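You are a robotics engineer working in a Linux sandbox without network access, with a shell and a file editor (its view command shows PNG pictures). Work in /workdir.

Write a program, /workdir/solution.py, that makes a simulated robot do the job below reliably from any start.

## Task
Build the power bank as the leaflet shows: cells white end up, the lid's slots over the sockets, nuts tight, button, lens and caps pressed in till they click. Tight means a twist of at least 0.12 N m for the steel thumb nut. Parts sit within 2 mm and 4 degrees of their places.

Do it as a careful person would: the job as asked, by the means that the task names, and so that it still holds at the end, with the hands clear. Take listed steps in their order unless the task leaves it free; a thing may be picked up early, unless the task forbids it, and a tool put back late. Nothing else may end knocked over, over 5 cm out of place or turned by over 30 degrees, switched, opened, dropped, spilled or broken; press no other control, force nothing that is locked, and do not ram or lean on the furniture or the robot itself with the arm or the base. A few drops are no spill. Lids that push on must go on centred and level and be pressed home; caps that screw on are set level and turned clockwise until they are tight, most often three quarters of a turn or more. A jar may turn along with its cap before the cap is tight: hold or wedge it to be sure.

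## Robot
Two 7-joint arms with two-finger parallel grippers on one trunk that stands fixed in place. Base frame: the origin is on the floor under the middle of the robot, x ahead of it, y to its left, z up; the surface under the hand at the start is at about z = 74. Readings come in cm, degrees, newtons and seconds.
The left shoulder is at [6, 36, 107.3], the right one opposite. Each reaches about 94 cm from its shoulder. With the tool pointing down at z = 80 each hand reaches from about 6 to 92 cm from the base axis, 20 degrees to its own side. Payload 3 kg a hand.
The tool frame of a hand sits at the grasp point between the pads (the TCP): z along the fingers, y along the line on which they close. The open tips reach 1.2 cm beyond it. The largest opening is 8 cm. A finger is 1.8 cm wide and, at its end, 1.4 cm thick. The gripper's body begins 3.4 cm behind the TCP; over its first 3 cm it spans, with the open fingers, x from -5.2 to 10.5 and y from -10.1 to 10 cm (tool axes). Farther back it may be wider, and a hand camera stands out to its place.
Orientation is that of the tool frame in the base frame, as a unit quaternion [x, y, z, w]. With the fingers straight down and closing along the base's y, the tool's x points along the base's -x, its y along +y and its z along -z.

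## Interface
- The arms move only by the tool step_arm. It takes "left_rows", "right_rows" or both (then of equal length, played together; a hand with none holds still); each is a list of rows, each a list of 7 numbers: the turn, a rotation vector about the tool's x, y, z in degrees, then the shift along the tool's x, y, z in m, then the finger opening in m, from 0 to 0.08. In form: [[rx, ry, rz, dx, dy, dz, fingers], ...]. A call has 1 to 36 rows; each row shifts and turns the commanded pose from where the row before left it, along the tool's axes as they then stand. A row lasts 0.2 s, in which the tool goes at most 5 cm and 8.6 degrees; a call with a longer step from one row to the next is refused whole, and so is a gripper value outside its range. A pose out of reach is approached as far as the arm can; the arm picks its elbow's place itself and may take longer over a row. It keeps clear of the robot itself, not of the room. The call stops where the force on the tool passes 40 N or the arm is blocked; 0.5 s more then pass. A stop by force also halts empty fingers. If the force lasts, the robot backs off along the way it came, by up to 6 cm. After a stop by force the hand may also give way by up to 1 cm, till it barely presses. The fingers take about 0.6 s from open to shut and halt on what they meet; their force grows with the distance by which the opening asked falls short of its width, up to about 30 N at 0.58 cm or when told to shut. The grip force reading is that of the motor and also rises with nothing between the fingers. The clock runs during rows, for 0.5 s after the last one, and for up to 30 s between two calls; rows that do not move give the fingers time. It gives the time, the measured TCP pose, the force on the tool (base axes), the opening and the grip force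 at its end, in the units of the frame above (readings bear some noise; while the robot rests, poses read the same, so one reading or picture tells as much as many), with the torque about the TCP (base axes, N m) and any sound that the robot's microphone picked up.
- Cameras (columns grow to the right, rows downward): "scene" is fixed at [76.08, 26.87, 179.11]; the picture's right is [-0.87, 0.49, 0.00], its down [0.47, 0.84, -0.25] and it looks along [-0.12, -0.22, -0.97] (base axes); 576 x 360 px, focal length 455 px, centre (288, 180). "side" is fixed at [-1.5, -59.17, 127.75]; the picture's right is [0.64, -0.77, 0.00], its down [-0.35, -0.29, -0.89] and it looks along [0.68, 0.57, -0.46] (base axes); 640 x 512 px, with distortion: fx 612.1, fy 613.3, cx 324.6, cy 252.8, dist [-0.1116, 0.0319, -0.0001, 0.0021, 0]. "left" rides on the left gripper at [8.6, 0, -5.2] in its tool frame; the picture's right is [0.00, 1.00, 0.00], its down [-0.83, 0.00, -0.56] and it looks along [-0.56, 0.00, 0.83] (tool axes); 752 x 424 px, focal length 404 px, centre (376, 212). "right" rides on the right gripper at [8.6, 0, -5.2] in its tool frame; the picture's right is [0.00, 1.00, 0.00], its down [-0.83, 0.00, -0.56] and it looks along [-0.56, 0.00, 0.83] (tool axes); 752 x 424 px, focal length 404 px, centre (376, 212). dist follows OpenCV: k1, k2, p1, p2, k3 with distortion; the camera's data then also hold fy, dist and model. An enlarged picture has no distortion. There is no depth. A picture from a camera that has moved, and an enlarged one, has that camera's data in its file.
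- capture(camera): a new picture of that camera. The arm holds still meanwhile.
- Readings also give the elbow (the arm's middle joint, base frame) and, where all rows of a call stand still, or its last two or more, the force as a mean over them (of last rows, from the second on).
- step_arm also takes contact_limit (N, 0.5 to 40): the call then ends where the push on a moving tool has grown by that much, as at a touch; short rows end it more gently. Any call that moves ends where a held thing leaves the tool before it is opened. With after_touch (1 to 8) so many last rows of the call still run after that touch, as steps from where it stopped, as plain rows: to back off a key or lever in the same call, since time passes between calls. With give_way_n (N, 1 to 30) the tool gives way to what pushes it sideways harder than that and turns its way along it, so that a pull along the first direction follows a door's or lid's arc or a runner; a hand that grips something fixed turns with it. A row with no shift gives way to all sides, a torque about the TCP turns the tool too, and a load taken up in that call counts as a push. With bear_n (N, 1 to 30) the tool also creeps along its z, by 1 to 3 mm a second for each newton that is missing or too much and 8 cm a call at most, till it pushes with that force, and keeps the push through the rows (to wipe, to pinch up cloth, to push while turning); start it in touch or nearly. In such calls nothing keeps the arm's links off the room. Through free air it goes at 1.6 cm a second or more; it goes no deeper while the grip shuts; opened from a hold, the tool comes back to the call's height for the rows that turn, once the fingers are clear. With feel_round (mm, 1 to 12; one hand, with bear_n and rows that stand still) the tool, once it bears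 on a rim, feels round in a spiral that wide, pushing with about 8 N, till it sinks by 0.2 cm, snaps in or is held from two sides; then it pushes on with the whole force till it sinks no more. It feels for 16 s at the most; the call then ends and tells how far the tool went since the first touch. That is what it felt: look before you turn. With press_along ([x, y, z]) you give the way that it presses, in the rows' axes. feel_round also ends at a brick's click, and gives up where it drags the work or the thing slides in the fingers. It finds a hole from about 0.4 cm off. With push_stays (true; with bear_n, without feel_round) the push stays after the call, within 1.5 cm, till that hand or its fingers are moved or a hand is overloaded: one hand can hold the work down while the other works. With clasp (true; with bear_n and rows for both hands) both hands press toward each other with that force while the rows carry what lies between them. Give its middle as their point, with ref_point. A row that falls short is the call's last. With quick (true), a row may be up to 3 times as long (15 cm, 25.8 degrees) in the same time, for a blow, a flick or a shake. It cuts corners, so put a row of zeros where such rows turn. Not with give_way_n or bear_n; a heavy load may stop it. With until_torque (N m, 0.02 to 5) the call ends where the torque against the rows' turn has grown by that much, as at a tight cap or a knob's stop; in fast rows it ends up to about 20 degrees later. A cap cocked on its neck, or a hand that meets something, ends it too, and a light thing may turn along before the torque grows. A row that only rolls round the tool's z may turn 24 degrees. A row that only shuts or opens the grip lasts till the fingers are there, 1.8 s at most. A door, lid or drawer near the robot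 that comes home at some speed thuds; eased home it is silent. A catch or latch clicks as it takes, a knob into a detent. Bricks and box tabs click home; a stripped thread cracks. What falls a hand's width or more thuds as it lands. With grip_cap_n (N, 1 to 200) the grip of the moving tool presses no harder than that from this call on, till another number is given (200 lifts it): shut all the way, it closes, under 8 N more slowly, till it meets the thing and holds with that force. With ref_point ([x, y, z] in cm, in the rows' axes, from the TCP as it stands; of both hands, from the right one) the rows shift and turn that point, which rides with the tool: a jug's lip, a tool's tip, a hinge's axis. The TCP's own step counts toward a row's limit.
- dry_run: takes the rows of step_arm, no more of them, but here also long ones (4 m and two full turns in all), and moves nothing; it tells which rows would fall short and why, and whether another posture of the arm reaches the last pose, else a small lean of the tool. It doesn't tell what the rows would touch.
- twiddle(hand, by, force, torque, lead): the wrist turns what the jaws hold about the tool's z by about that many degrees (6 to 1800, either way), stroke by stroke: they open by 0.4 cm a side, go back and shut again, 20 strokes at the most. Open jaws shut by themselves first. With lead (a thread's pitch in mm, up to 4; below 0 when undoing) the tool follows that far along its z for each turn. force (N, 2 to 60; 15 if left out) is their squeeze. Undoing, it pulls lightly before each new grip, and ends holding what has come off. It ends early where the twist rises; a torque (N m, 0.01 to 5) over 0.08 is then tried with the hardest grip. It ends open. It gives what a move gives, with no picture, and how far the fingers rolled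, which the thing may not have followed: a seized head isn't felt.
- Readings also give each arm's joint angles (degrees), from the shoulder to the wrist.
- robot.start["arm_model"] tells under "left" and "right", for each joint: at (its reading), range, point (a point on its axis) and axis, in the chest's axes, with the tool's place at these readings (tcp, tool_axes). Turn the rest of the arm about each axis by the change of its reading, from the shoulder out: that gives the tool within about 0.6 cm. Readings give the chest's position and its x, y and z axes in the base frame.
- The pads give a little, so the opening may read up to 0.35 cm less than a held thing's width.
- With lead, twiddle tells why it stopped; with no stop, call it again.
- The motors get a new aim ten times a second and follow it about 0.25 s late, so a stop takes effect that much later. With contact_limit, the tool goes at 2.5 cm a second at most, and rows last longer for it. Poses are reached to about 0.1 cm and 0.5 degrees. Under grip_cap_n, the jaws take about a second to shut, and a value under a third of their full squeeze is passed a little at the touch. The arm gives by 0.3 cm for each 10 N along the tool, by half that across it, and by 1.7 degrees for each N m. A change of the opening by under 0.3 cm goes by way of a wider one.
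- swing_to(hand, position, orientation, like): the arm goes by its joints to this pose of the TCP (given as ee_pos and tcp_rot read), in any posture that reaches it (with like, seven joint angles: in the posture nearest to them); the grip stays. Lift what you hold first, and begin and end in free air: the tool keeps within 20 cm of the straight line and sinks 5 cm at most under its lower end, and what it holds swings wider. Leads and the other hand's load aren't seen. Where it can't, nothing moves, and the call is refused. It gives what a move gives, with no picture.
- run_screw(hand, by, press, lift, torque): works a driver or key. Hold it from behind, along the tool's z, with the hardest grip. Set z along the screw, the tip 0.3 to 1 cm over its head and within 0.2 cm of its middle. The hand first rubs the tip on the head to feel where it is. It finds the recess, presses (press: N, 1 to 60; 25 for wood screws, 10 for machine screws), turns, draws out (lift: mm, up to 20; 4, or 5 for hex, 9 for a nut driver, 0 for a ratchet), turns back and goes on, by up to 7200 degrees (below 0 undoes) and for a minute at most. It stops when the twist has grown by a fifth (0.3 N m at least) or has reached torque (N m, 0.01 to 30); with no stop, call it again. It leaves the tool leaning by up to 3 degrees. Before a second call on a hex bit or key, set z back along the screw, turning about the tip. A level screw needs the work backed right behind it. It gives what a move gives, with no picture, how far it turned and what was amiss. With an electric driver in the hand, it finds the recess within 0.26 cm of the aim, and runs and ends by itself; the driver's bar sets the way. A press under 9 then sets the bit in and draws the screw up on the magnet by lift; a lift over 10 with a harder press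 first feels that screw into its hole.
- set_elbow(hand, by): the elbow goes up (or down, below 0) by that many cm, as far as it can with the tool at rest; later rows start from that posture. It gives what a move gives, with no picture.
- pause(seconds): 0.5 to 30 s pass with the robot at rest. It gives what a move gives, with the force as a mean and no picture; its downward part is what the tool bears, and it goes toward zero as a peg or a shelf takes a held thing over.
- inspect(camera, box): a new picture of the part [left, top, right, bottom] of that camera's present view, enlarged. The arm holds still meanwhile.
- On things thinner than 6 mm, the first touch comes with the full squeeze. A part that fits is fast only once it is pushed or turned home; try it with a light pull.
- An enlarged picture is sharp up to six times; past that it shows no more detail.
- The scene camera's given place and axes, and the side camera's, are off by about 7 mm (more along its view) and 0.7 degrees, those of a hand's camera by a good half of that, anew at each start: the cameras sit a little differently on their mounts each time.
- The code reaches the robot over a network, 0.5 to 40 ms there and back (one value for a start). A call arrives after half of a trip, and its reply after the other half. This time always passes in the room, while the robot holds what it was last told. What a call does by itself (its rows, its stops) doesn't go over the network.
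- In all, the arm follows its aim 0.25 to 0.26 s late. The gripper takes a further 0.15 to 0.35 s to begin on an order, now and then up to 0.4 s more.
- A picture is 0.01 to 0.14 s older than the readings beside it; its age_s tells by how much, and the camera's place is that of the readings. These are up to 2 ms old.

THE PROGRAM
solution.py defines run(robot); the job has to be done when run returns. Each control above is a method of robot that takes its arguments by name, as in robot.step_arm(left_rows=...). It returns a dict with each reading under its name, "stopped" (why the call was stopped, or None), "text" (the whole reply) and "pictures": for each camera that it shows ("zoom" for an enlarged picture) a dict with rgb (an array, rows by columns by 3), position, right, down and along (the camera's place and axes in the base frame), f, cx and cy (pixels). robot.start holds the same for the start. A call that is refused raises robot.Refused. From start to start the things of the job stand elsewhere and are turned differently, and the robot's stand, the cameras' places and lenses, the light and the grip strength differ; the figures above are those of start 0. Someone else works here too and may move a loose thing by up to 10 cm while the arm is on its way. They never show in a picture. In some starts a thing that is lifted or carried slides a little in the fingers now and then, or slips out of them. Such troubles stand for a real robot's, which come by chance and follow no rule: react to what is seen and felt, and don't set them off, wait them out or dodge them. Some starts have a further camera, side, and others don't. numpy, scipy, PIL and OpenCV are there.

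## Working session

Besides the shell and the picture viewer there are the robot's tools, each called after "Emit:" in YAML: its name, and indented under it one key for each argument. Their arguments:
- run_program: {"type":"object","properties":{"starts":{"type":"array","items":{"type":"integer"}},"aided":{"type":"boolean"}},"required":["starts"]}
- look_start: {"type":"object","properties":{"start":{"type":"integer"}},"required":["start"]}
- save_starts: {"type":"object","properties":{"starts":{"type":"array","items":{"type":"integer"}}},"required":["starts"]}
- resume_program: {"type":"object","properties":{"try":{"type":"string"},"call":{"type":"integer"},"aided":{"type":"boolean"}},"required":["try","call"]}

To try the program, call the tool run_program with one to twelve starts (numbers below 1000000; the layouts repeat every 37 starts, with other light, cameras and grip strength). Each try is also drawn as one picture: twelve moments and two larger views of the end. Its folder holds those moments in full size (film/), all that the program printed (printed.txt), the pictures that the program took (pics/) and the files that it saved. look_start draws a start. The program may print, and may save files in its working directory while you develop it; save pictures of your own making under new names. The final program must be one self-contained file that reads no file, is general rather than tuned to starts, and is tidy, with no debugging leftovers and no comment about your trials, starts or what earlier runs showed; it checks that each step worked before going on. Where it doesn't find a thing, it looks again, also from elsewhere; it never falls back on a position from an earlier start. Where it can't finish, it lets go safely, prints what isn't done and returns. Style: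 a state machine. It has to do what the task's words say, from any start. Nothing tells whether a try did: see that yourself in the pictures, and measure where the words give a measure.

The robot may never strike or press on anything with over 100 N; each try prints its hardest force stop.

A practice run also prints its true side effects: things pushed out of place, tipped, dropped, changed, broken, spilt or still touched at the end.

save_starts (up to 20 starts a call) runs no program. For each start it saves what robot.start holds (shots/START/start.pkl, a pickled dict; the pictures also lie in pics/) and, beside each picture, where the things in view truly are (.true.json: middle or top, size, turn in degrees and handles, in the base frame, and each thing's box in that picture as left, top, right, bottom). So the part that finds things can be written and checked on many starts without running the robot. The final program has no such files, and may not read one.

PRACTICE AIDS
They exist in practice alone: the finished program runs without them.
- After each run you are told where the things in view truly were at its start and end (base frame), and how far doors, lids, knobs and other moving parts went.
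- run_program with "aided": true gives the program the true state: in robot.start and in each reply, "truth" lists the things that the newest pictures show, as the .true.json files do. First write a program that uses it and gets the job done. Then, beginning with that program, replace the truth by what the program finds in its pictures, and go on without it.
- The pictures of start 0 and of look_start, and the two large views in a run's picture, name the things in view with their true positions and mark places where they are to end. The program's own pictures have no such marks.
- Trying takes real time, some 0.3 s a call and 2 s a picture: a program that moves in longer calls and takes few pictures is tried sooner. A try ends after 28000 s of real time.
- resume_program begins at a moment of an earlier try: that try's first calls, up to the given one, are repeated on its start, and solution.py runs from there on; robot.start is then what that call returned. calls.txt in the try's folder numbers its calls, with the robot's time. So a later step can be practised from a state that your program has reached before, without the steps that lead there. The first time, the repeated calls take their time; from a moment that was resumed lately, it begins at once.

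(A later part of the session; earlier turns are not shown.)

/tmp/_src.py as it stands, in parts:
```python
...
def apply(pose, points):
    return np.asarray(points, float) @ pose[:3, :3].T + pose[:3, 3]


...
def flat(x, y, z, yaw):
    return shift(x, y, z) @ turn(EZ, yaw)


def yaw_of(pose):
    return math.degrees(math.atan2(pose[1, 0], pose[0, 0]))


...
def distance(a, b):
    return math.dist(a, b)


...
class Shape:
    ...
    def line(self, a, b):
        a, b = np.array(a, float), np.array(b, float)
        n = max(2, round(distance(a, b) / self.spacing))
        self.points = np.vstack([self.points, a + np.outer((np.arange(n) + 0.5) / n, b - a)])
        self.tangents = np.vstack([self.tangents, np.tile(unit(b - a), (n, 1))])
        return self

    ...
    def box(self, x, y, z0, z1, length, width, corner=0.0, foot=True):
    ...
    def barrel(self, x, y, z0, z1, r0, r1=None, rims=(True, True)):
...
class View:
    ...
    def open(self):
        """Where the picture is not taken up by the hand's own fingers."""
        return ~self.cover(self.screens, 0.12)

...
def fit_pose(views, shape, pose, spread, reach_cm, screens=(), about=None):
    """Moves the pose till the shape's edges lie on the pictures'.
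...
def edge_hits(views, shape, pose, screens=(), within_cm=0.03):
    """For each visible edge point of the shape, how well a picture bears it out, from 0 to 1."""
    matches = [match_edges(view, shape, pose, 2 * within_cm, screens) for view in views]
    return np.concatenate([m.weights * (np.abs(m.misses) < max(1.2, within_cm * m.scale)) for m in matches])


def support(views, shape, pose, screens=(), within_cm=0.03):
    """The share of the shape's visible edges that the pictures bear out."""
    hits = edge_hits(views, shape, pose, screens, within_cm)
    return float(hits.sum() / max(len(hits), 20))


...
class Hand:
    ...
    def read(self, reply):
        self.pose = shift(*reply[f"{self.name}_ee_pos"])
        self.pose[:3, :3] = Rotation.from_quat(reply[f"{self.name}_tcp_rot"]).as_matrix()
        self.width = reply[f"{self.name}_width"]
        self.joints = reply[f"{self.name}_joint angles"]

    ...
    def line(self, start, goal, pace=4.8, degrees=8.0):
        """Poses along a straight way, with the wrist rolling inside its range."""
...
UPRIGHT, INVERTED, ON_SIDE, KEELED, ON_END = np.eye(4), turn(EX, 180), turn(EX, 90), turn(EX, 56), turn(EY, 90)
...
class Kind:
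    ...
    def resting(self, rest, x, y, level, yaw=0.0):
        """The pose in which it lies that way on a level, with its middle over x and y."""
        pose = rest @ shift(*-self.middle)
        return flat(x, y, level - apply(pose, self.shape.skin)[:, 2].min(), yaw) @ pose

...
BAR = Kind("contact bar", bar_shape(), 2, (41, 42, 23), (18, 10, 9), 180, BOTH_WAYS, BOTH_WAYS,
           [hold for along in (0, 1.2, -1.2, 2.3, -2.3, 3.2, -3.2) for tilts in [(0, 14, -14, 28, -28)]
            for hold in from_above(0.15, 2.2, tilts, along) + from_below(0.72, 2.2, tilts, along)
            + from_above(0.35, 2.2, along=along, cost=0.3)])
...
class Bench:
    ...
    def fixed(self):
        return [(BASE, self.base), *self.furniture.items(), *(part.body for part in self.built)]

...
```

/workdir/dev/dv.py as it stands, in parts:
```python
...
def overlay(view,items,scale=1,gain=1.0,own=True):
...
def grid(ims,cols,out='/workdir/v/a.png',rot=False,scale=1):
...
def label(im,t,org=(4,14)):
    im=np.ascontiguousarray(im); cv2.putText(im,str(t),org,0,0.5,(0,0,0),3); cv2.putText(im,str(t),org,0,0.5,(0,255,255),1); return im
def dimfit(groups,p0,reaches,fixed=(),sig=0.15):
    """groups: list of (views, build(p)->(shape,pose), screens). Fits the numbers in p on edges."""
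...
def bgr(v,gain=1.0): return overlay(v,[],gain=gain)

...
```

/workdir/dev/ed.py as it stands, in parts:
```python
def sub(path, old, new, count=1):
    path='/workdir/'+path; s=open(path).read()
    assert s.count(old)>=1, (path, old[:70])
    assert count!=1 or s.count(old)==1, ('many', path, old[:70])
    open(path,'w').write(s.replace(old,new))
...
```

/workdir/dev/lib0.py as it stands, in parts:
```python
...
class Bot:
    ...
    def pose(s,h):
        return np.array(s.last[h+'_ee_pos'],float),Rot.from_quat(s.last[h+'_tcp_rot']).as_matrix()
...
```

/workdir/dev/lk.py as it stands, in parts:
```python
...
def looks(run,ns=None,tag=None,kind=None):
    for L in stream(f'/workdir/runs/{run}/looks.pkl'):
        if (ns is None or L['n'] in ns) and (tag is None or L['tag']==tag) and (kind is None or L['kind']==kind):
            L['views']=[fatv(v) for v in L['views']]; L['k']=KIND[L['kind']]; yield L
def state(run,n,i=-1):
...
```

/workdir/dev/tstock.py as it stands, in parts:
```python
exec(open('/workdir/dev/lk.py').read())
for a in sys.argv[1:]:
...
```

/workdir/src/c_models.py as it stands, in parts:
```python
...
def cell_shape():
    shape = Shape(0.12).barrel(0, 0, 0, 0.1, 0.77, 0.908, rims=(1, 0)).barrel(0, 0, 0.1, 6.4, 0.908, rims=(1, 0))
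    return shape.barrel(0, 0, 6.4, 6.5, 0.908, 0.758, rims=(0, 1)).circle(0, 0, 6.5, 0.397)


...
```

View /workdir/v/a.png

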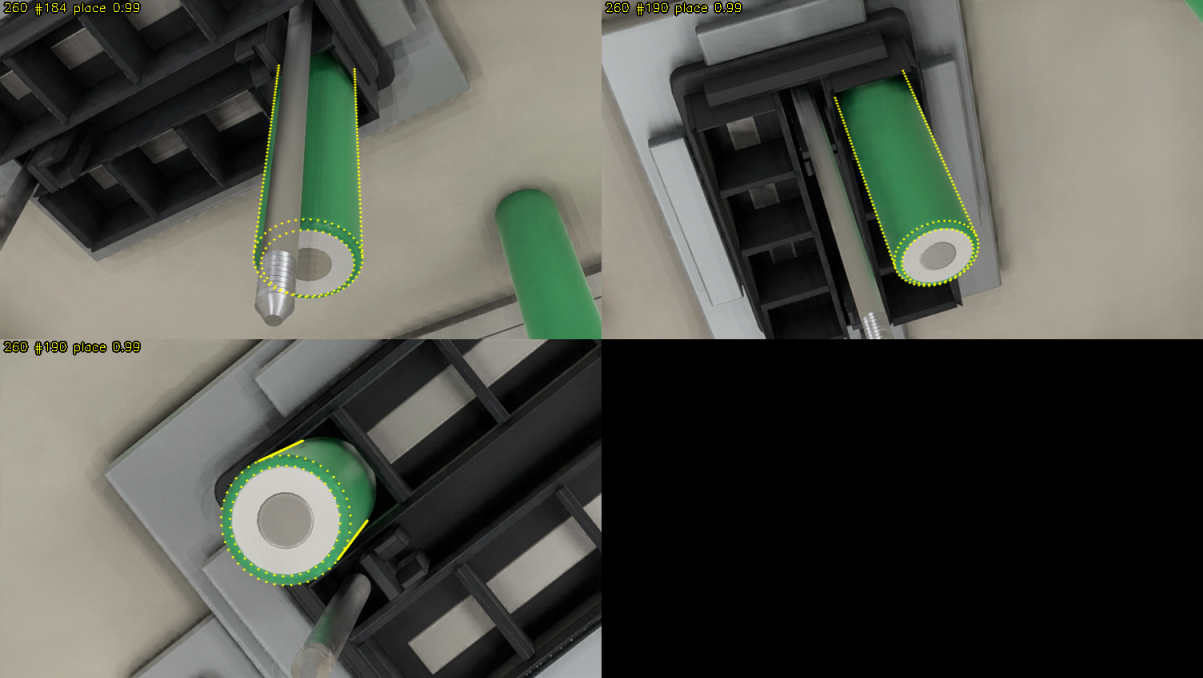

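```bash
cd /workdir; cat dev/dbg.py; cat dev/ed.py; ls runs | tr '\n' ' '; du -sh runs; df -h /workdir | tail -1
```

```text
# ---- debug wrapper ----
import io,resource,traceback,os
class Spy:
    def __init__(s,robot,n=0): s.robot=robot; s.start=robot.start; s.Refused=robot.Refused; s.n=n; s.t=robot.start.get('time_s',0)
    def __getattr__(s,name):
        def f(**k):
            s.n+=1
            if time.time()-T0>CUT*60: raise TimeoutError('real-time cut-off')
            dropping=name=='step_arm' and inject(k)
            try: r=getattr(s.robot,name)(**k)
            except s.Refused as e: note(f'   #{s.n} {name} REFUSED {e}'); raise
            if dropping: r['stopped']='the held thing left the tool'; r['text']+='\nINJECTED left the tool'
            s.t=r.get('time_s',s.t)
            if 'truth' in r and r['truth']: s.truth=r['truth']
            if name in('capture','inspect'): return r
            txt=' | '.join(l for l in r['text'].split('\n') if l and not l.startswith(('left_','right_','chest','time_s','truth','left joints','right joints')))
            txt=txt.replace("the force on the tool changed by as much as was asked; the commanded pose now lies on the row's line, as far along as the tool got",'TOUCH')
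            if name=='dry_run':
                if 'every row is in reach' not in txt: note(f'   #{s.n} dry {txt[:260]}')
                return r
            hs=[h for h in('left','right') if h+'_rows' in k or k.get('hand')==h]; o={a:b for a,b in k.items() if not a.endswith('_rows') and a!='hand'}
            d=[]
            for h in hs:
                H=getattr(JOB.rig,h); p=np.array(r[h+'_ee_pos'])
                d.append(f"{h[0].upper()}{len(k.get(h+'_rows',[]))} {p[0]:.2f},{p[1]:.2f},{p[2]-74:.2f} err{(p-H.aim[:3,3]).round(2)} F{np.round(r.get(h+'_mean force',r[h+'_ft_force']),1)} w{r[h+'_width']} q{','.join(str(round(a)) for a in r[h+'_joint angles'])}")
            note(f"   #{s.n} {s.t:.0f}s {name[:4]} {' '.join(d)} {o or ''} {txt[:300]}")
            return r
        return f
T0=time.time(); CUT=40; DROPS={}; TODO=[]
def startno(): return int(os.getcwd().split('start')[-1]) if 'start' in os.getcwd() else 0
def inject(k):
    """TODO: list of (step index, state, share of the way)"""
    J=JOB
    if not J.held or not J.steps: return False
    key=J.held.hand.name+'_rows'; rows=k.get(key,[])
    for item in TODO:
        if item[0]==STEPS.index(J.step) and J.now in item[1] and len(rows)>=8 and 'contact_limit' not in k:
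            flat_=[i for i in range(len(rows))]; n=max(1,min(int(item[2]*len(rows)),len(rows)-1,29)); TODO.remove(item)
            wide=min(J.held.hand.width+.7,8)/100; more=(rows[n:n+3]+[[0]*7]*3)[:3]
            k[key]=rows[:n]+[[*r[:6],wide] for r in more]+[[0,0,0,0,0,0,0]]*4; return True
    return False
def note(*a):
    with open('log.txt','a') as f: print(*a,file=f)
def globs():
    g={f'k{i}':k for i,k in enumerate(KINDS)}; g.update({f's{i}':k.shape for i,k in enumerate(KINDS)}); g.update({f'step{i}':s for i,s in enumerate(STEPS)})
    g.update(BASE=BASE,TRAY=TRAY,RACK=RACK,LEAFLET=LEAFLET); return g
def snap(J,state):
    ids={id(v):k for k,v in globs().items()}; ids.update({id(J.rig):'rig',id(J.rig.left):'left',id(J.rig.right):'right'})
    class P(pickle.Pickler):
        def persistent_id(s,o):
            if isinstance(o,type) and o.__name__ in globals() and globals()[o.__name__] is o and o.__module__==Job.__module__: return 'class:'+o.__name__
            return ids.get(id(o))
        def reducer_override(s,o):
            if type(o).__module__==Job.__module__ and not isinstance(o,type):
                return (object.__new__,(type(o),),o.__dict__)
            return NotImplemented
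    b=io.BytesIO(); d={k:v for k,v in J.__dict__.items() if k not in('rig','pictures','trouble') and not callable(v)}
    P(b).dump(dict(job=d,hands={h.name:{k:v for k,v in h.__dict__.items() if k!='rig'} for h in J.rig.hands}))
    with open('states.pkl','ab') as f: pickle.dump((J.rig.robot.n,state,b.getvalue()),f)
def unsnap(J,blob):
    g=globs(); g.update(rig=J.rig,left=J.rig.left,right=J.rig.right)
    class U(pickle.Unpickler):
        def persistent_load(s,k): return globals()[k[6:]] if k.startswith('class:') else g[k]
    d=U(io.BytesIO(blob)).load(); J.__dict__.update(d['job'])
    for h in J.rig.hands: h.__dict__.update(d['hands'][h.name])
def stream(path):
    with open(path,'rb') as f:
        while True:
            try: yield pickle.load(f)
            except EOFError: return
def shot(tag,views,kind,before,after,score):
    vs=[dict(view=1,png=cv2.imencode('.jpg',v.rgb,[1,96,cv2.IMWRITE_JPEG_SAMPLING_FACTOR,cv2.IMWRITE_JPEG_SAMPLING_FACTOR_444])[1].tobytes(),f=v.f,cx=v.centre[0]+.5,cy=v.centre[1]+.5,tool=v.tool,mount=inverse(v.tool)@v.pose,width=getattr(v,'width',8)) for v in views]
    with open('looks.pkl','ab') as f: pickle.dump(dict(n=JOB.rig.robot.n,tag=tag,views=vs,kind=kind.name,before=before,after=after,score=score),f)
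    note(f"  look#{JOB.rig.robot.n} {tag} {kind.name} score {score:.2f} moved",None if after is None else np.r_[after[:3,3]-before[:3,3],untwist(after@inverse(before))[3:]].round(2))
RECENT=[]
_pic2=Hand.picture
def _picture2(self,box=None):
    v=_pic2(self,box); RECENT.append(v); del RECENT[:-4]; return v
Hand.picture=_picture2
def pmode(p):
    u=p.pose[2,:3]; k=np.abs(u).argmax(); return ('+-'[int(u[k]<0)]+'xyz'[k])+('' if abs(u[k])>.997 else f'~{math.degrees(math.acos(abs(u[k]))):.0f}')
def mdesc(m): return f"{m.name}{m.hand.name[0].upper()}t{angle_between(m.tool[:3,2],-EZ):.0f}y{tool_yaw(m.tool):.0f}o{m.opening:.2f}^{m.rise:.2f}c{m.cost:.1f}"
_route=next_route
def next_route(*a,**k):
    r=_route(*a,**k); note('  route',r and (r[0].part.kind.name,pmode(r[0].part),r[0].part.middle.round(2)),r and ' > '.join(map(mdesc,r))); return r
def run(robot):
    global JOB
    n=0
    if RESUME:
        n,sname,blob=[x for x in stream(f'/workdir/{RESUME[0]}/states.pkl') if x[0]==RESUME[1]][RESUME[2] if len(RESUME)>2 else -1]
        fake=dict(f=403.7,cx=376,cy=212,rgb=np.zeros((424,752,3))); robot.start['pictures']=dict(left=fake,right=fake)
    J=JOB=Job(Spy(robot,n)); events=[]
    if RESUME:
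        unsnap(J,blob)
        for h in J.rig.hands: h.read(robot.start)
    if not RESUME and (keepsteps:=PART.get(int(os.getcwd().split('start')[-1]) if 'start' in os.getcwd() else 0,PART.get(None))):
        J.steps=[STEPS[k] for k in keepsteps]; ts0=J.take_stock
    instrument(J); TODO.extend(DROPS.get(startno(),DROPS.get(None,[]))); J.now=''
    def wrapstate(name):
        f=getattr(J,name)
        def g():
            kn=J.step.kind.name if J.steps else ''
            note(f"== #{J.rig.robot.n} {J.rig.robot.t:.0f}s cpu{time.process_time():.0f} {name} {kn}({STEPS.index(J.step) if J.steps else 20})")
            J.now=name
            if name in SNAPS: snap(J,name)
            try: return f()
            except Setback as e:
                note('!! SETBACK',e); events.append(f'#{J.rig.robot.n} {str(e)[:75]}')
                if SKIP and 'no way' in str(e) and J.step.kind.small and not J.held: J.steps.pop(0); return J.choose
                raise
            except J.rig.robot.Refused as e: events.append(f'#{J.rig.robot.n} refused {e}'); raise
        g.__name__=name; setattr(J,name,g)
    for name in STATES:
        if hasattr(J,name): wrapstate(name)
    if RESUME: J.survey,first=getattr(J,sname),J.survey; old=J.survey; J.survey=lambda:(setattr(J,'survey',first),old)[1]
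    try: J.run()
    except Exception: print(traceback.format_exc()[-900:])
    print(f'{J.rig.robot.t:.0f}s calls {J.rig.robot.n} cpu {time.process_time():.0f} MB {resource.getrusage(0).ru_maxrss//1000}',*events[:8],sep='; ')
STATES='survey calibrate take_stock choose examine plan pick measure hand_over put_down drag carry enter tighten press check find_lid recover let_go give_up finish report'.split()
SNAPS={'choose','plan','press','tighten','check','recover','finish','enter','measure'}
def instrument(J):
    ts,hs,mh,fih,hov,inp=J.take_stock,J.has_slid,J.measure_hold,J.fits_in_hand,J.hover,J.in_place; F=[]
    def take_stock():
        J.surveys=getattr(J,'surveys',0)+1; keep('out' if J.surveys==1 else f'out{J.rig.robot.n}',dict(truth=J.rig.robot.start.get('truth'),survey=[dict(hand=h.name,full=w,tiles=t) for h,w,t in J.pictures],cal={h.name:dict(mount=h.mount,base=J.datum) for h in J.rig.hands}))
        s=ts(); B=J.bench; note('  stock',' '.join(f'{p.kind.name[:4]}{pmode(p)}@{p.middle[0]:.1f},{p.middle[1]:.1f}:{p.score:.2f}' for p in B.loose),'missing',[k.name for k in KINDS if B.missing(k)]); return s
    J.take_stock=take_stock
    def fits(*h):
        F.clear()
        for f in fih(*h): F.append(f); yield f
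    J.fits_in_hand=fits
    def has_slid():
        held=J.held; r=hs(); b=max(F,key=lambda f:f[0]); shot('hand',RECENT[-1:],held.kind,held.part.pose,b[1],b[0]); note(f'  as thought {F[0][0]:.2f}','SLID' if r else ''); return r
    J.has_slid=has_slid
    def measure_hold(helper):
        held=J.held; before=held.part.pose; r=mh(helper); b=max(F,key=lambda f:f[0]); shot('two',RECENT[-2:],held.kind,before,b[1],b[0]); pads=held.hand.pose@shift(0,0,.6)
        note(f'  as thought {F[0][0]:.2f}',r,'in tool',untwist(inverse(pads)@held.part.pose@inverse(before)@pads).round(2)); return r
    J.measure_hold=measure_hold
    global fit_part
    _fp=fit_part
    def hover():
        global fit_part
        def fp(views,kind,guess,*a,**k):
            r=_fp(views,kind,guess,*a,**k); shot('hover',views,kind,guess,r.pose,r.score); return r
        fit_part=fp
        try: return hov()
        finally: fit_part=_fp
    J.hover=hover
    def in_place(views,target,*a,**k):
        r=inp(views,target,*a,**k); shot('place',views,target.kind,target.pose,r and r.pose,r.score if r else 0); return r
    J.in_place=in_place
    _rep=Bench.replace
    def replace(B,suspect,part):
        shot('examine',VIEWS[0] if VIEWS else [],part.kind if part else suspect.kind,suspect.pose,part and part.pose,part.score if part else 0); return _rep(B,suspect,part)
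    Bench.replace=replace
    _id=Bench.identify; VIEWS=[]
    def identify(B,views,suspect):
        r=_id(B,views,suspect); VIEWS[:]=[list(views)]; note(f'  identify {len(views)} views {suspect.kind.name}@{suspect.middle.round(1)} s{suspect.score:.2f} -> {r.kind.name}{pmode(r)}@{r.middle.round(1)} {r.score:.2f} col {colour_match(views,r,B.things(but=suspect)):.2f}'); return r
    Bench.identify=identify
RESUME=None; SKIP=False; PART={}
def sub(path, old, new, count=1):
    path='/workdir/'+path; s=open(path).read()
    assert s.count(old)>=1, (path, old[:70])
    assert count!=1 or s.count(old)==1, ('many', path, old[:70])
    open(path,'w').write(s.replace(old,new))
def between(path, a, b, new):
    path='/workdir/'+path; s=open(path).read(); i=s.index(a); j=s.index(b,i) if b else len(s)
    open(path,'w').write(s[:i]+new+s[j:])
004_start0 005_start0 006_start0 007_start0 008_start37 008_start38 008_start39 008_start40 009_start0 010_start0 011_start37 011_start39 012_start39 013_start0 014_start0 015_start0 016_start0 017_start0 017_start111 017_start148 017_start37 017_start74 018_start0 018_start74 019_start0 020_start0 021_start0 022_start0 023_start0 024_start0 025_start0 026_start0 027_start0 028_start185 028_start186 029_start185 030_start185 031_start0 032_start185 032_start186 032_start187 032_start188 032_start189 032_start190 032_start191 032_start192 032_start193 032_start194 032_start195 032_start196 033_start191 033_start199 033_start200 033_start202 033_start205 033_start207 034_start197 034_start198 034_start201 034_start203 034_start204 034_start206 034_start208 034_start209 034_start210 034_start211 035_start191 036_start191 037_start201 037_start203 037_start204 037_start222 037_start226 037_start227 038_start204 038_start206 038_start208 038_start209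 038_start222 038_start226 038_start227 039_start246 039_start247 039_start248 039_start249 039_start250 039_start251 039_start252 040_start250 040_start253 040_start254 040_start255 040_start256 040_start257 040_start258 041_start190 041_start201 041_start203 041_start205 041_start212 042_start212 043_start260 043_start261 043_start264 043_start265 043_start266 043_start276 043_start293 3.9G	runs
/dev/vda        252G  5.6G   76G   7% /
```

```bash
cd /workdir; cat src/e_robot.py; cat src/a_geometry.py | head -30
```

```text
# ----------------------------------------------------------------------------------------------
# The robot's hands
# ----------------------------------------------------------------------------------------------

DOWN = frame((0, 0, 0), -EZ, -EX)
MAX_ROWS, MAX_OPENING = 36, 8.0
MIN_STRETCH, MAX_STRETCH, MAX_ROLL = 24.0, 71.2, 150.0
UPPER_ARM, FOREARM = 32.66, 39.28


def leaning(direction):
    """The least turn that takes straight down to this direction."""
    return turn(np.cross(-EZ, direction), angle_between(-EZ, direction))


def pointing(origin, direction=-EZ, yaw=0.0):
    """The tool pose with the fingers along direction. At yaw 0 the camera is on the robot's side."""
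    return placed(leaning(direction) @ turn(EZ, yaw) @ DOWN, origin)


def tipped(heading, degrees):
    """Straight down, tipped by so many degrees toward a heading."""
    return (turn(EZ, heading) @ turn(EY, -degrees))[:3, :3] @ -EZ


def tool_yaw(pose):
    return yaw_of(inverse(leaning(pose[:3, 2])) @ pose @ inverse(DOWN))


def row_between(a, b, opening):
    step = untwist(inverse(a) @ b)
    return [*map(float, step[3:]), *map(float, step[:3] / 100), float(np.clip(opening, 0, MAX_OPENING)) / 100]


class Hand:
    def __init__(self, rig, name):
        self.rig, self.name = rig, name
        self.side = 1 if name == "left" else -1
        self.shoulder = np.array([6.0, 36.0 * self.side, 107.3])
        self.read(rig.robot.start)
        picture = rig.robot.start["pictures"][name]
        self.mount = twist([8.645, 0, -5.24, -26.82, -26.82, 87.1])     # the camera's design place, until calibrated
        self.lens = {key: picture[key] for key in ("f", "cx", "cy")}
        self.picture_size = np.array(picture["rgb"].shape[1::-1])
        self.aim, self.opening = self.pose, min(self.width, MAX_OPENING)
        self.barred = []        # poses that the arm has turned out not to reach

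    def read(self, reply):
        self.pose = shift(*reply[f"{self.name}_ee_pos"])
        self.pose[:3, :3] = Rotation.from_quat(reply[f"{self.name}_tcp_rot"]).as_matrix()
        self.width = reply[f"{self.name}_width"]
        self.joints = reply[f"{self.name}_joint angles"]

    def heading(self, point):
        return math.degrees(math.atan2(point[1] - self.shoulder[1], point[0] - self.shoulder[0]))

    def roll(self, pose):
        """How far the wrist is rolled from the middle of its range at this pose."""
        return wrap(tool_yaw(pose) - self.heading(pose[:3, 3]) + 45 * self.side)

    def wrist(self, pose):
        """The middle of the wrist joint at this pose."""
        flange = pose[:3, 3] - 20.8 * pose[:3, 2]
        inward = self.shoulder - flange
        return flange + 8.8 * unit(inward - (inward @ pose[:3, 2]) * pose[:3, 2])

    def stretch(self, pose):
        return distance(self.wrist(pose), self.shoulder)

    def reaches(self, pose):
        return (MIN_STRETCH < self.stretch(pose) < MAX_STRETCH and abs(self.roll(pose)) < MAX_ROLL
                and not any(distance(pose[:2, 3], other[:2, 3]) < 2.5 and turn_between(pose, other) < 22 for other in self.barred))

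    def posture(self, pose):
        """About the joint angles that put the tool at this pose with the elbow upright."""
        def corner(a, b, opposite):
            return math.degrees(math.acos(np.clip((a * a + b * b - opposite * opposite) / (2 * a * b), -1, 1)))

        wrist, span = self.wrist(pose), self.stretch(pose)
        heading = self.heading(wrist)
        shoulder = angle_between(wrist - self.shoulder, EZ) - corner(UPPER_ARM, span, FOREARM) - 14.6
        elbow = 206.8 - corner(UPPER_ARM, FOREARM, span)
        lean = 90 - angle_between(pose[:3, 2], turn(EZ, heading)[:3, 0])
        return [-self.side * heading, shoulder, 0.0, elbow, 0.0, 180 - shoulder - elbow - lean, self.side * self.roll(pose) - 45]

    def past_tangle(self, poses):
        """The first pose of a way past where the upper arm is upright, for rows wind the shoulder up there; or None."""
        upright = [k for k, pose in enumerate(poses) if self.posture(pose)[1] < 8]
        if abs(self.joints[2]) > 65 or (upright and distance(poses[0][:2, 3], poses[-1][:2, 3]) > 6):
            return poses[min(max(upright, default=0) + 1, len(poses) - 1)]
        return None

    def swing(self, goal):
        """Goes to the goal by the joints, into a plain posture, if it can. Returns why it was stopped, or None."""
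        try:
            reply = self.rig.call("swing_to", hand=self.name, position=goal[:3, 3].tolist(), like=self.posture(goal),
                                  orientation=Rotation.from_matrix(goal[:3, :3]).as_quat().tolist())
        except self.rig.robot.Refused:
            return None
        self.aim = self.pose if reply["stopped"] else goal
        return reply["stopped"]

    def line(self, start, goal, pace=4.8, degrees=8.0):
        """Poses along a straight way, with the wrist rolling inside its range."""
        yaws = [self.roll(p) + self.heading(p[:3, 3]) - 45 * self.side for p in (start, goal)]
        if abs(wrap(yaws[1] - yaws[0])) < 15:
            yaws[1] = yaws[0] + wrap(yaws[1] - yaws[0])
        leans = [untwist(leaning(p[:3, 2]))[3:] for p in (start, goal)]
        swing = abs(yaws[1] - yaws[0]) + distance(*leans)
        count = max(1, math.ceil(distance(start[:3, 3], goal[:3, 3]) / pace - 1e-6), math.ceil(swing / degrees))
        return [placed(twist([0, 0, 0, *(leans[0] + t * (leans[1] - leans[0]))])
                       @ turn(EZ, yaws[0] + t * (yaws[1] - yaws[0])) @ DOWN,
                       start[:3, 3] + t * (goal[:3, 3] - start[:3, 3])) for t in np.arange(1, count + 1) / count]

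    def way(self, *goals, **pace):
        poses = [self.aim]
        for goal in goals:
            poses += self.line(poses[-1], goal, **pace)
        return poses[1:]

    def move(self, *goals, opening=None, rest=1, pace=4.8, **options):
        """Goes through the goals and rests some rows. Returns why it was stopped, or None."""
        if opening is not None:
            self.opening = opening
        poses = self.way(*goals, pace=pace)
        return self.rig.play({self: poses + [poses[-1] if poses else self.aim] * rest}, **options)

    def settle(self, goal, point=(0, 0, 0), within=0.05, **options):
        """Goes to the goal, and corrects the aim till a point of the tool is where it should be."""
        stopped = self.move(goal, rest=2, **options)
        for share in (0.85, 0.5, 0.4, 0.4):
            miss = apply(self.pose, point) - apply(goal, point)
            if stopped or np.abs(miss).max() < within or np.abs(miss).max() > 1:
                break
            self.aim = shift(*(share * miss)) @ self.aim
            stopped = self.move(goal, **options)
        return stopped

    def bear(self, force, *goals, **options):
        """Goes through the goals, or stands, while it presses straight down."""
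        return self.move(*goals, bear_n=force, press_along=(-self.aim[2, :3]).tolist(), **options)

    def grip(self, force):
        self.move(opening=0, grip_cap_n=force)

    def can_go(self, *goals):
        poses = [self.aim, *self.way(*goals, pace=25, degrees=30)]
        rows = [row_between(a, b, self.opening) for a, b in zip(poses, poses[1:])]
        return "every row is in reach" in self.rig.robot.dry_run(**{f"{self.name}_rows": rows})["text"]

    def seeing(self, target, away, direction=-EZ, yaw=0.0):
        """The tool pose from which the camera looks at the target from so far away."""
        camera = pointing((0, 0, 0), direction, yaw) @ self.mount
        return pointing(np.asarray(target) - away * camera[:3, 2] - camera[:3, 3], direction, yaw)

    def picture(self, box=None):
        if box is None:
            picture = self.rig.robot.capture(camera=self.name)["pictures"][self.name]
        else:
            picture = self.rig.robot.inspect(camera=self.name, box=[int(b) for b in box])["pictures"]["zoom"]
        return View(picture, self.pose, self.mount, [(finger_solids(self.width), self.pose)])

    def zoom(self, points, margin_cm=0.0):
        """A picture enlarged so that it just holds the points."""
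        seen = apply(inverse(self.pose @ self.mount), np.atleast_2d(points))
        pixels = [self.lens["cx"], self.lens["cy"]] + self.lens["f"] * seen[:, :2] / np.maximum(seen[:, 2:], 1)
        half = np.ptp(pixels, axis=0) / 2 + margin_cm * self.lens["f"] / max(seen[:, 2].mean(), 1)
        half = np.clip((half / self.picture_size).max(), 1 / 12, 1 / 2) * self.picture_size
        middle = np.clip((pixels.min(0) + pixels.max(0)) / 2, half, self.picture_size - half)
        return self.picture(np.r_[middle - half, middle + half])


class Rig:
    def __init__(self, robot):
        self.robot = robot
        self.clicks = self.drops = 0        # how often something was heard to snap in, and felt to leave the fingers
        self.left, self.right = self.hands = [Hand(self, "left"), Hand(self, "right")]

    def other(self, hand):
        return self.right if hand is self.left else self.left

    def call(self, control, **arguments):
        reply = getattr(self.robot, control)(**arguments)
        for hand in self.hands:
            hand.read(reply)
        self.clicks += bool(re.search("heard:.*(snap|click)", reply["text"]))
        self.drops += "left the tool" in reply["text"]
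        return reply

    def play(self, ways, **options):
        """Plays a list of poses for one hand or for both. Returns why it was stopped, or None."""
        count = max(map(len, ways.values()))
        for first in range(0, count, MAX_ROWS):
            rows = {}
            for hand, way in ways.items():
                poses = [hand.aim] + (way + way[-1:] * (count - len(way)))[first:first + MAX_ROWS]
                rows[f"{hand.name}_rows"] = [row_between(a, b, hand.opening) for a, b in zip(poses, poses[1:])]
                hand.aim = poses[-1]
            stopped = self.call("step_arm", **rows, **options)["stopped"]
            if not stopped and "bear_n" not in options and any(distance(h.aim[:3, 3], h.pose[:3, 3]) > 2 for h in ways):
                stopped = "the arm fell short"
            if stopped or "bear_n" in options:
                for hand in ways:
                    kept_turn = "row's line" in str(stopped) and turn_between(hand.aim, hand.pose) < 0.8
                    hand.aim = placed(hand.aim, hand.pose[:3, 3]) if kept_turn else hand.pose
            if stopped:
                return stopped
        return None


import heapq
import itertools
import math
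import re
from collections import Counter
from contextlib import suppress
from dataclasses import dataclass, replace
from functools import cache, cached_property, lru_cache, partial

import cv2
import numpy as np
from scipy.optimize import least_squares
from scipy.spatial import ConvexHull
from scipy.spatial.transform import Rotation

cv2.setNumThreads(1)

# ----------------------------------------------------------------------------------------------
# Geometry. Lengths are in cm, angles in degrees, poses are 4 x 4 matrices.
# ----------------------------------------------------------------------------------------------

EX, EY, EZ = np.eye(3)


def unit(v):
    return np.asarray(v, float) / max(math.hypot(*v), 1e-12)


def shift(x=0.0, y=0.0, z=0.0):
    pose = np.eye(4)
```

```bash
cd /workdir; export OMP_NUM_THREADS=1; python3 - <<'E'
import sys; sys.path.insert(0,'dev')
from ed import *
sub('src/c_models.py',".barrel(0, 0, 0.1, 6.4, 0.908, rims=(1, 0))",".barrel(0, 0, 0.1, 6.4, 0.908, rims=(0, 0))")
E
cat > dev/tway.py <<'E'
exec(open('/workdir/dev/lk.py').read())
import collections
res=collections.defaultdict(list)
for run in sys.argv[1:]:
    try:
        for L in looks(run):
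            k=L['k']
            if L['tag'] not in('hover','place','examine') or not k.mistakes or L['after'] is None or not L['views']: continue
            if L['tag']=='place': pose=L['before']
            else: pose=L['after']
            try: J=state(run,L['n'])
            except IndexError: continue
            B=J.bench; mid=apply(pose,k.middle)
            screens=B.fixed()+[p.body for p in B.loose if distance(p.middle,mid)>1.2]
            screens=[s for s in screens if not(s[0] is k.shape and distance(apply(s[1],k.middle),mid)<1)]
            def ev(p):
                p=fit_pose(L['views'],k.shape,p,[0.05,0.05,0.05,0.5,0.5,0.5],0.1,screens); h=edge_hits(L['views'],k.shape,p,screens,0.05); return (h-.45).sum(),len(h)
            e,n=ev(pose); m=max(ev(pose@x)[0] for x in k.mistakes)
            res[k.name,L['tag']].append((round(e-m,1),run[-3:],L['n'],n))
    except FileNotFoundError: pass
for key,v in sorted(res.items()):
    v.sort(); print(key,len(v),'median',v[len(v)//2][0],'worst',[(float(a),b,c,d) for a,b,c,d in v[:7]])
E
time timeout 550 python3 dev/tway.py 040_start257 040_start250 040_start253 040_start254 040_start255 043_start276 043_start293 043_start265
```

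```text
('cell', 'examine') 7 median 4.1 worst [(-27.600000381469727, '276', 219, 279), (-22.100000381469727, '265', 209, 290), (-21.600000381469727, '293', 269, 275), (4.099999904632568, '254', 227, 325), (5.699999809265137, '293', 212, 305), (21.700000762939453, '254', 134, 334), (24.799999237060547, '257', 368, 370)]
('cell', 'hover') 56 median 10.5 worst [(-1.0, '257', 376, 153), (5.400000095367432, '254', 405, 150), (5.5, '253', 221, 141), (7.5, '253', 246, 141), (7.5, '276', 222, 141), (7.5, '293', 153, 167), (8.5, '250', 215, 167)]
('cell', 'place') 48 median 10.5 worst [(-82.80000305175781, '255', 204, 154), (-76.0999984741211, '255', 329, 122), (-3.5, '293', 263, 323), (2.200000047683716, '253', 296, 95), (3.799999952316284, '265', 197, 128), (4.5, '255', 254, 100), (4.900000095367432, '253', 319, 161)]
('charging board', 'examine') 5 median 119.3 worst [(-39.5, '250', 531, 743), (-34.5, '250', 485, 746), (119.30000305175781, '265', 118, 545), (143.89999389648438, '276', 90, 579), (243.10000610351562, '293', 142, 1134)]
('charging board', 'hover') 5 median 24.8 worst [(1.7999999523162842, '250', 438, 304), (6.0, '257', 422, 360), (24.799999237060547, '254', 455, 331), (27.600000381469727, '250', 388, 360), (30.899999618530273, '253', 376, 326)]
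('charging board', 'place') 2 median -18.6 worst [(-25.399999618530273, '257', 441, 233), (-18.600000381469727, '253', 397, 191)]
('contact bar', 'examine') 23 median 299.9 worst [(57.599998474121094, '276', 169, 1461), (98.0999984741211, '276', 126, 1480), (231.89999389648438, '255', 101, 804), (287.3999938964844, '254', 90, 804), (291.20001220703125, '253', 92, 727), (291.70001220703125, '253', 446, 804), (293.20001220703125, '293', 97, 804)]
('contact bar', 'hover') 12 median 152.9 worst [(-18.899999618530273, '276', 149, 349), (16.100000381469727, '276', 152, 381), (152.39999389648438, '265', 160, 380), (152.8000030517578, '253', 400, 341), (152.8000030517578, '253', 449, 342), (152.8000030517578, '253', 509, 341), (152.89999389648438, '265', 145, 366)]
('contact bar', 'place') 4 median 151.9 worst [(151.10000610351562, '257', 470, 343), (151.3000030517578, '253', 424, 341), (151.89999389648438, '257', 493, 342), (152.39999389648438, '253', 527, 341)]
('lid', 'hover') 2 median 66.4 worst [(65.5999984741211, '257', 545, 378), (66.4000015258789, '253', 599, 378)]
('lid', 'place') 2 median 67.3 worst [(64.4000015258789, '257', 576, 321), (67.30000305175781, '253', 619, 318)]
('socket board', 'hover') 2 median 101.3 worst [(99.5, '253', 530, 459), (101.30000305175781, '257', 496, 460)]
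('socket board', 'place') 2 median 92.0 worst [(74.9000015258789, '253', 551, 430), (92.0, '257', 513, 437)]
real	0m8.780s
user	0m7.676s
sys	0m0.575s
```

```bash
cd /workdir; export OMP_NUM_THREADS=1; python3 dev/lk.py 040_start257:441,422,376 040_start255:204 043_start276:149,152
```

```text
(no output)
```

View /workdir/v/a.png

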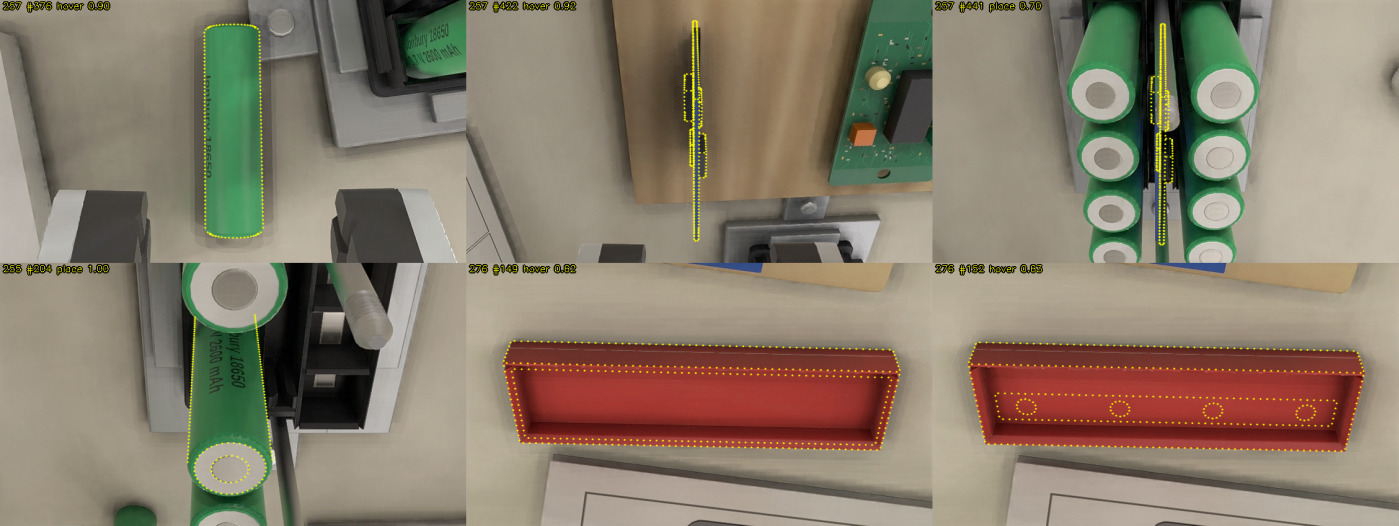

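```bash
cd /workdir; export OMP_NUM_THREADS=1; cat > /tmp/a.py <<'E'
exec(open('/workdir/dev/lk.py').read())
ims=[]
for L in looks('043_start276',[126,149]):
    for v in L['views'][:3]: ims.append(label(overlay(v,[(L['k'].shape,L['after'])],gain=1.3),L['n'])); print(L['n'],L['after'].round(2))
grid(ims,2)
E
python3 /tmp/a.py; W=200 dev/ev 043_start276 100 230 | head -40
```

```text
126 [[ -0.12   0.99   0.01  87.55]
 [  0.99   0.12  -0.   -24.02]
 [ -0.     0.01  -1.    74.88]
 [  0.     0.     0.     1.  ]]
126 [[ -0.12   0.99   0.01  87.55]
 [  0.99   0.12  -0.   -24.02]
 [ -0.     0.01  -1.    74.88]
 [  0.     0.     0.     1.  ]]
126 [[ -0.12   0.99   0.01  87.55]
 [  0.99   0.12  -0.   -24.02]
 [ -0.     0.01  -1.    74.88]
 [  0.     0.     0.     1.  ]]
149 [[ -0.12   0.99   0.01  87.53]
 [  0.99   0.12  -0.   -23.99]
 [ -0.     0.01  -1.    74.88]
 [  0.     0.     0.     1.  ]]
 look#102 examine nut score 0.96 moved [-0.02 0.02 -0. 0.04 0.03 -0. ]
 look#112 examine lens score 0.93 moved [0.01 0.06 -0.01 0. -0.01 -0. ]
 look#126 examine contact bar score 0.69 moved [0.04 0.01 0.11 0.33 3.02 0.07]
 look#136 examine nut score 0.94 moved [0.02 0.04 -0. 0.01 0.02 0. ]
 look#146 examine contact bar score 0.97 moved [0.18 0.18 -0.48 -144.29 -74.75 -70.2 ]
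 route ('contact bar', '-z', ([87.55, -24.02, 74.45])) dragRt12y8o0.00^0.00c35.3
== #146 225s drag cell(0)
 look#149 hover contact bar score 0.62 moved [-0.02 0.03 0.01 0.02 -0.07 0.03]
!! SETBACK the contact bar lies the other way round
 route ('contact bar', '+z', ([87.54, -23.99, 74.45])) dragRt12y8o0.00^0.00c35.3
== #149 240s drag cell(0)
 look#152 hover contact bar score 0.63 moved [0.02 -0. 0.03 0.02 -0.06 -0. ]
 look#169 examine contact bar score 0.68 moved [0.36 -1.69 0.81 20.82 -178.38 0.11]
 route ('cell', '+z', ([70.74, -0.48, 77.21])) pickRt0y75o3.22^0.00c0.0 > carryRt0y-0o3.22^0.00c0.6
 look#172 hover cell score 0.97 moved [0.06 -0.03 0.01 0.05 -0.01 -0.27]
 route ('cell', '+z', ([75.66, -6.85, 78.33])) carryRt0y-0o3.22^0.00c0.6
 look#183 hand cell score 0.67 moved [-0.02 0.01 0. 0.15 0.19 -0. ]
 look#189 place cell score 0.99 moved [-0.01 0.01 -0.05 -0.18 -0.11 -0. ]
 route ('cell', '+z', ([59.84, 5.79, 77.22])) pickRt0y90o3.22^0.00c0.0 > carryRt0y30o3.22^0.00c0.2
 look#192 hover cell score 0.99 moved [0.02 -0.04 -0.01 0.06 -0.03 -0.12]
 route ('cell', '+z', ([75.66, -13.15, 78.33])) carryRt0y30o3.22^0.00c0.2
 look#201 hand cell score 0.92 moved [-0.01 -0.02 0. -0.19 0.11 -0. ]
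 look#207 place cell score 1.00 moved [-0.03 0.04 6.49 89.55 -155.3 -0.13]
 look#213 place cell score 0.88 moved [-0.03 0.02 6.49 -89.88 155.88 -0.27]
 look#219 examine cell score 0.92 moved [0.05 0.03 0.06 0.1 -0.05 0. ]
 route ('cell', '+z', ([65.6 , 6.44, 77.59])) pickRt0y75o3.22^0.00c1.8 > carryRt0y45o3.22^1.29c3.3
 look#222 hover cell score 0.96 moved [0.04 -0.04 0.01 -0.01 -0.04 -0.17]
!! SETBACK the cell lies the other way round
 route ('cell', '+z', ([65.6 , 10.84, 77.61])) pickRt0y75o3.22^0.00c2.2 > carryRt0y45o3.22^1.29c3.3
 look#225 hover cell score 0.96 moved [0.03 -0.04 -0.01 -0.02 -0.05 -0.35]
!! SETBACK the cell lies the other way round
 route ('cell', '+z', ([70.55, 28.65, 77.24])) pickLt0y-45o3.22^0.00c0.0 > put_downLt0y-75o3.22^0.00c3.0 > pickRt0y90o3.22^0.00c0.8 > carryRt0y45o3.22^1.29c3.3
```

View /workdir/v/a.png

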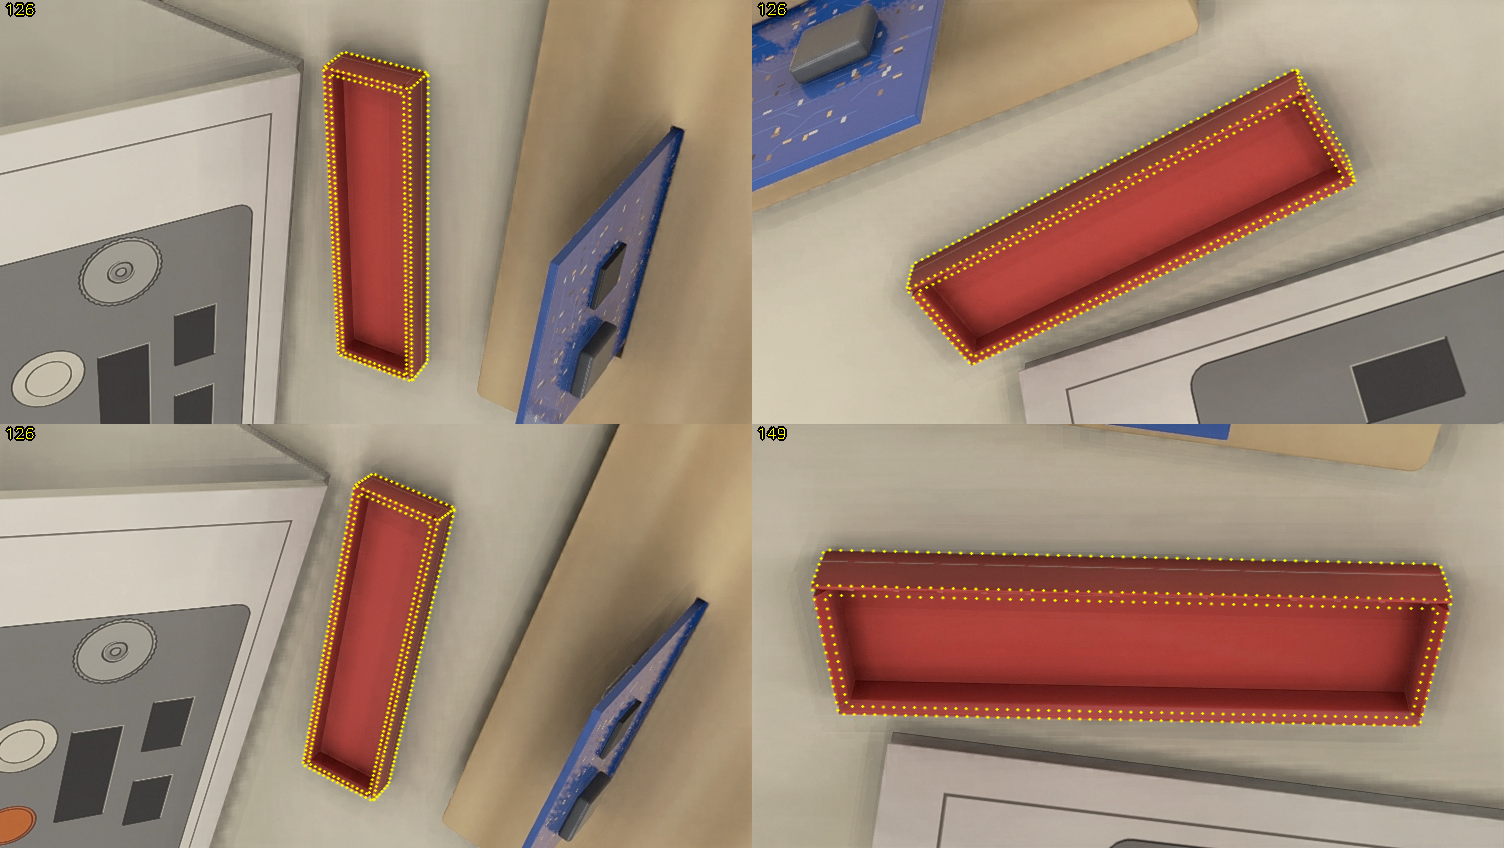

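```bash
cd /workdir; export OMP_NUM_THREADS=1; cat > /tmp/a.py <<'E'
exec(open('/workdir/dev/lk.py').read())
Ls=list(looks('043_start276',[126,149])); vs=[v for L in Ls for v in L['views']]; P=Ls[0]['after']
P=BAR.resting(INVERTED,*apply(P,BAR.middle)[:2],74,0); 
yaw=yaw_of(Ls[0]['after']@INVERTED); m=apply(Ls[0]['after'],BAR.middle)
def build(p):
    s=Shape(0.15).box(0,0,0,.86,8.49,2.2); s.points=s.points; 
    for sg in(-1,1):
        s.line((-3.8,sg*p['W']/2,0),(3.8,sg*p['W']/2,0)); s.line((sg*p['L']/2,-.7,0),(sg*p['L']/2,.7,0))
    return s,flat(p['x'],p['y'],74.86+p['z'],p['yaw'])@INVERTED
for W,Lg in((1.9,8.2),(2.0,8.3),(1.75,8.05)):
    p=dimfit([(vs,build,[])],dict(x=m[0],y=m[1],z=0,yaw=yaw,W=W,L=Lg),[.1,.07,.05,.04,.04])
    print(support(vs,*build(p),[],.04))
v=vs[-1]; im=bgr(v,1.6); cv2.imwrite('v/a.png',cv2.resize(im[100:330,40:400],None,fx=3,fy=3,interpolation=cv2.INTER_CUBIC))
E
python3 /tmp/a.py
```

```text
median px [1.03, 0.63, 0.62, 0.32, 0.54]
{'x': np.float64(87.542), 'y': np.float64(-24.006), 'z': 0.031, 'yaw': 96.726, 'W': 2.071, 'L': 8.197}
0.7348212599754333
median px [0.96, 0.49, 0.62, 0.32, 0.46]
{'x': np.float64(87.537), 'y': np.float64(-24.007), 'z': 0.03, 'yaw': 96.729, 'W': 2.223, 'L': 8.374}
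0.9518905878067017
median px [1.02, 0.64, 0.69, 0.38, 0.88]
{'x': np.float64(87.546), 'y': np.float64(-24.006), 'z': 0.029, 'yaw': 96.711, 'W': 1.674, 'L': 8.071}
0.8308898210525513
```

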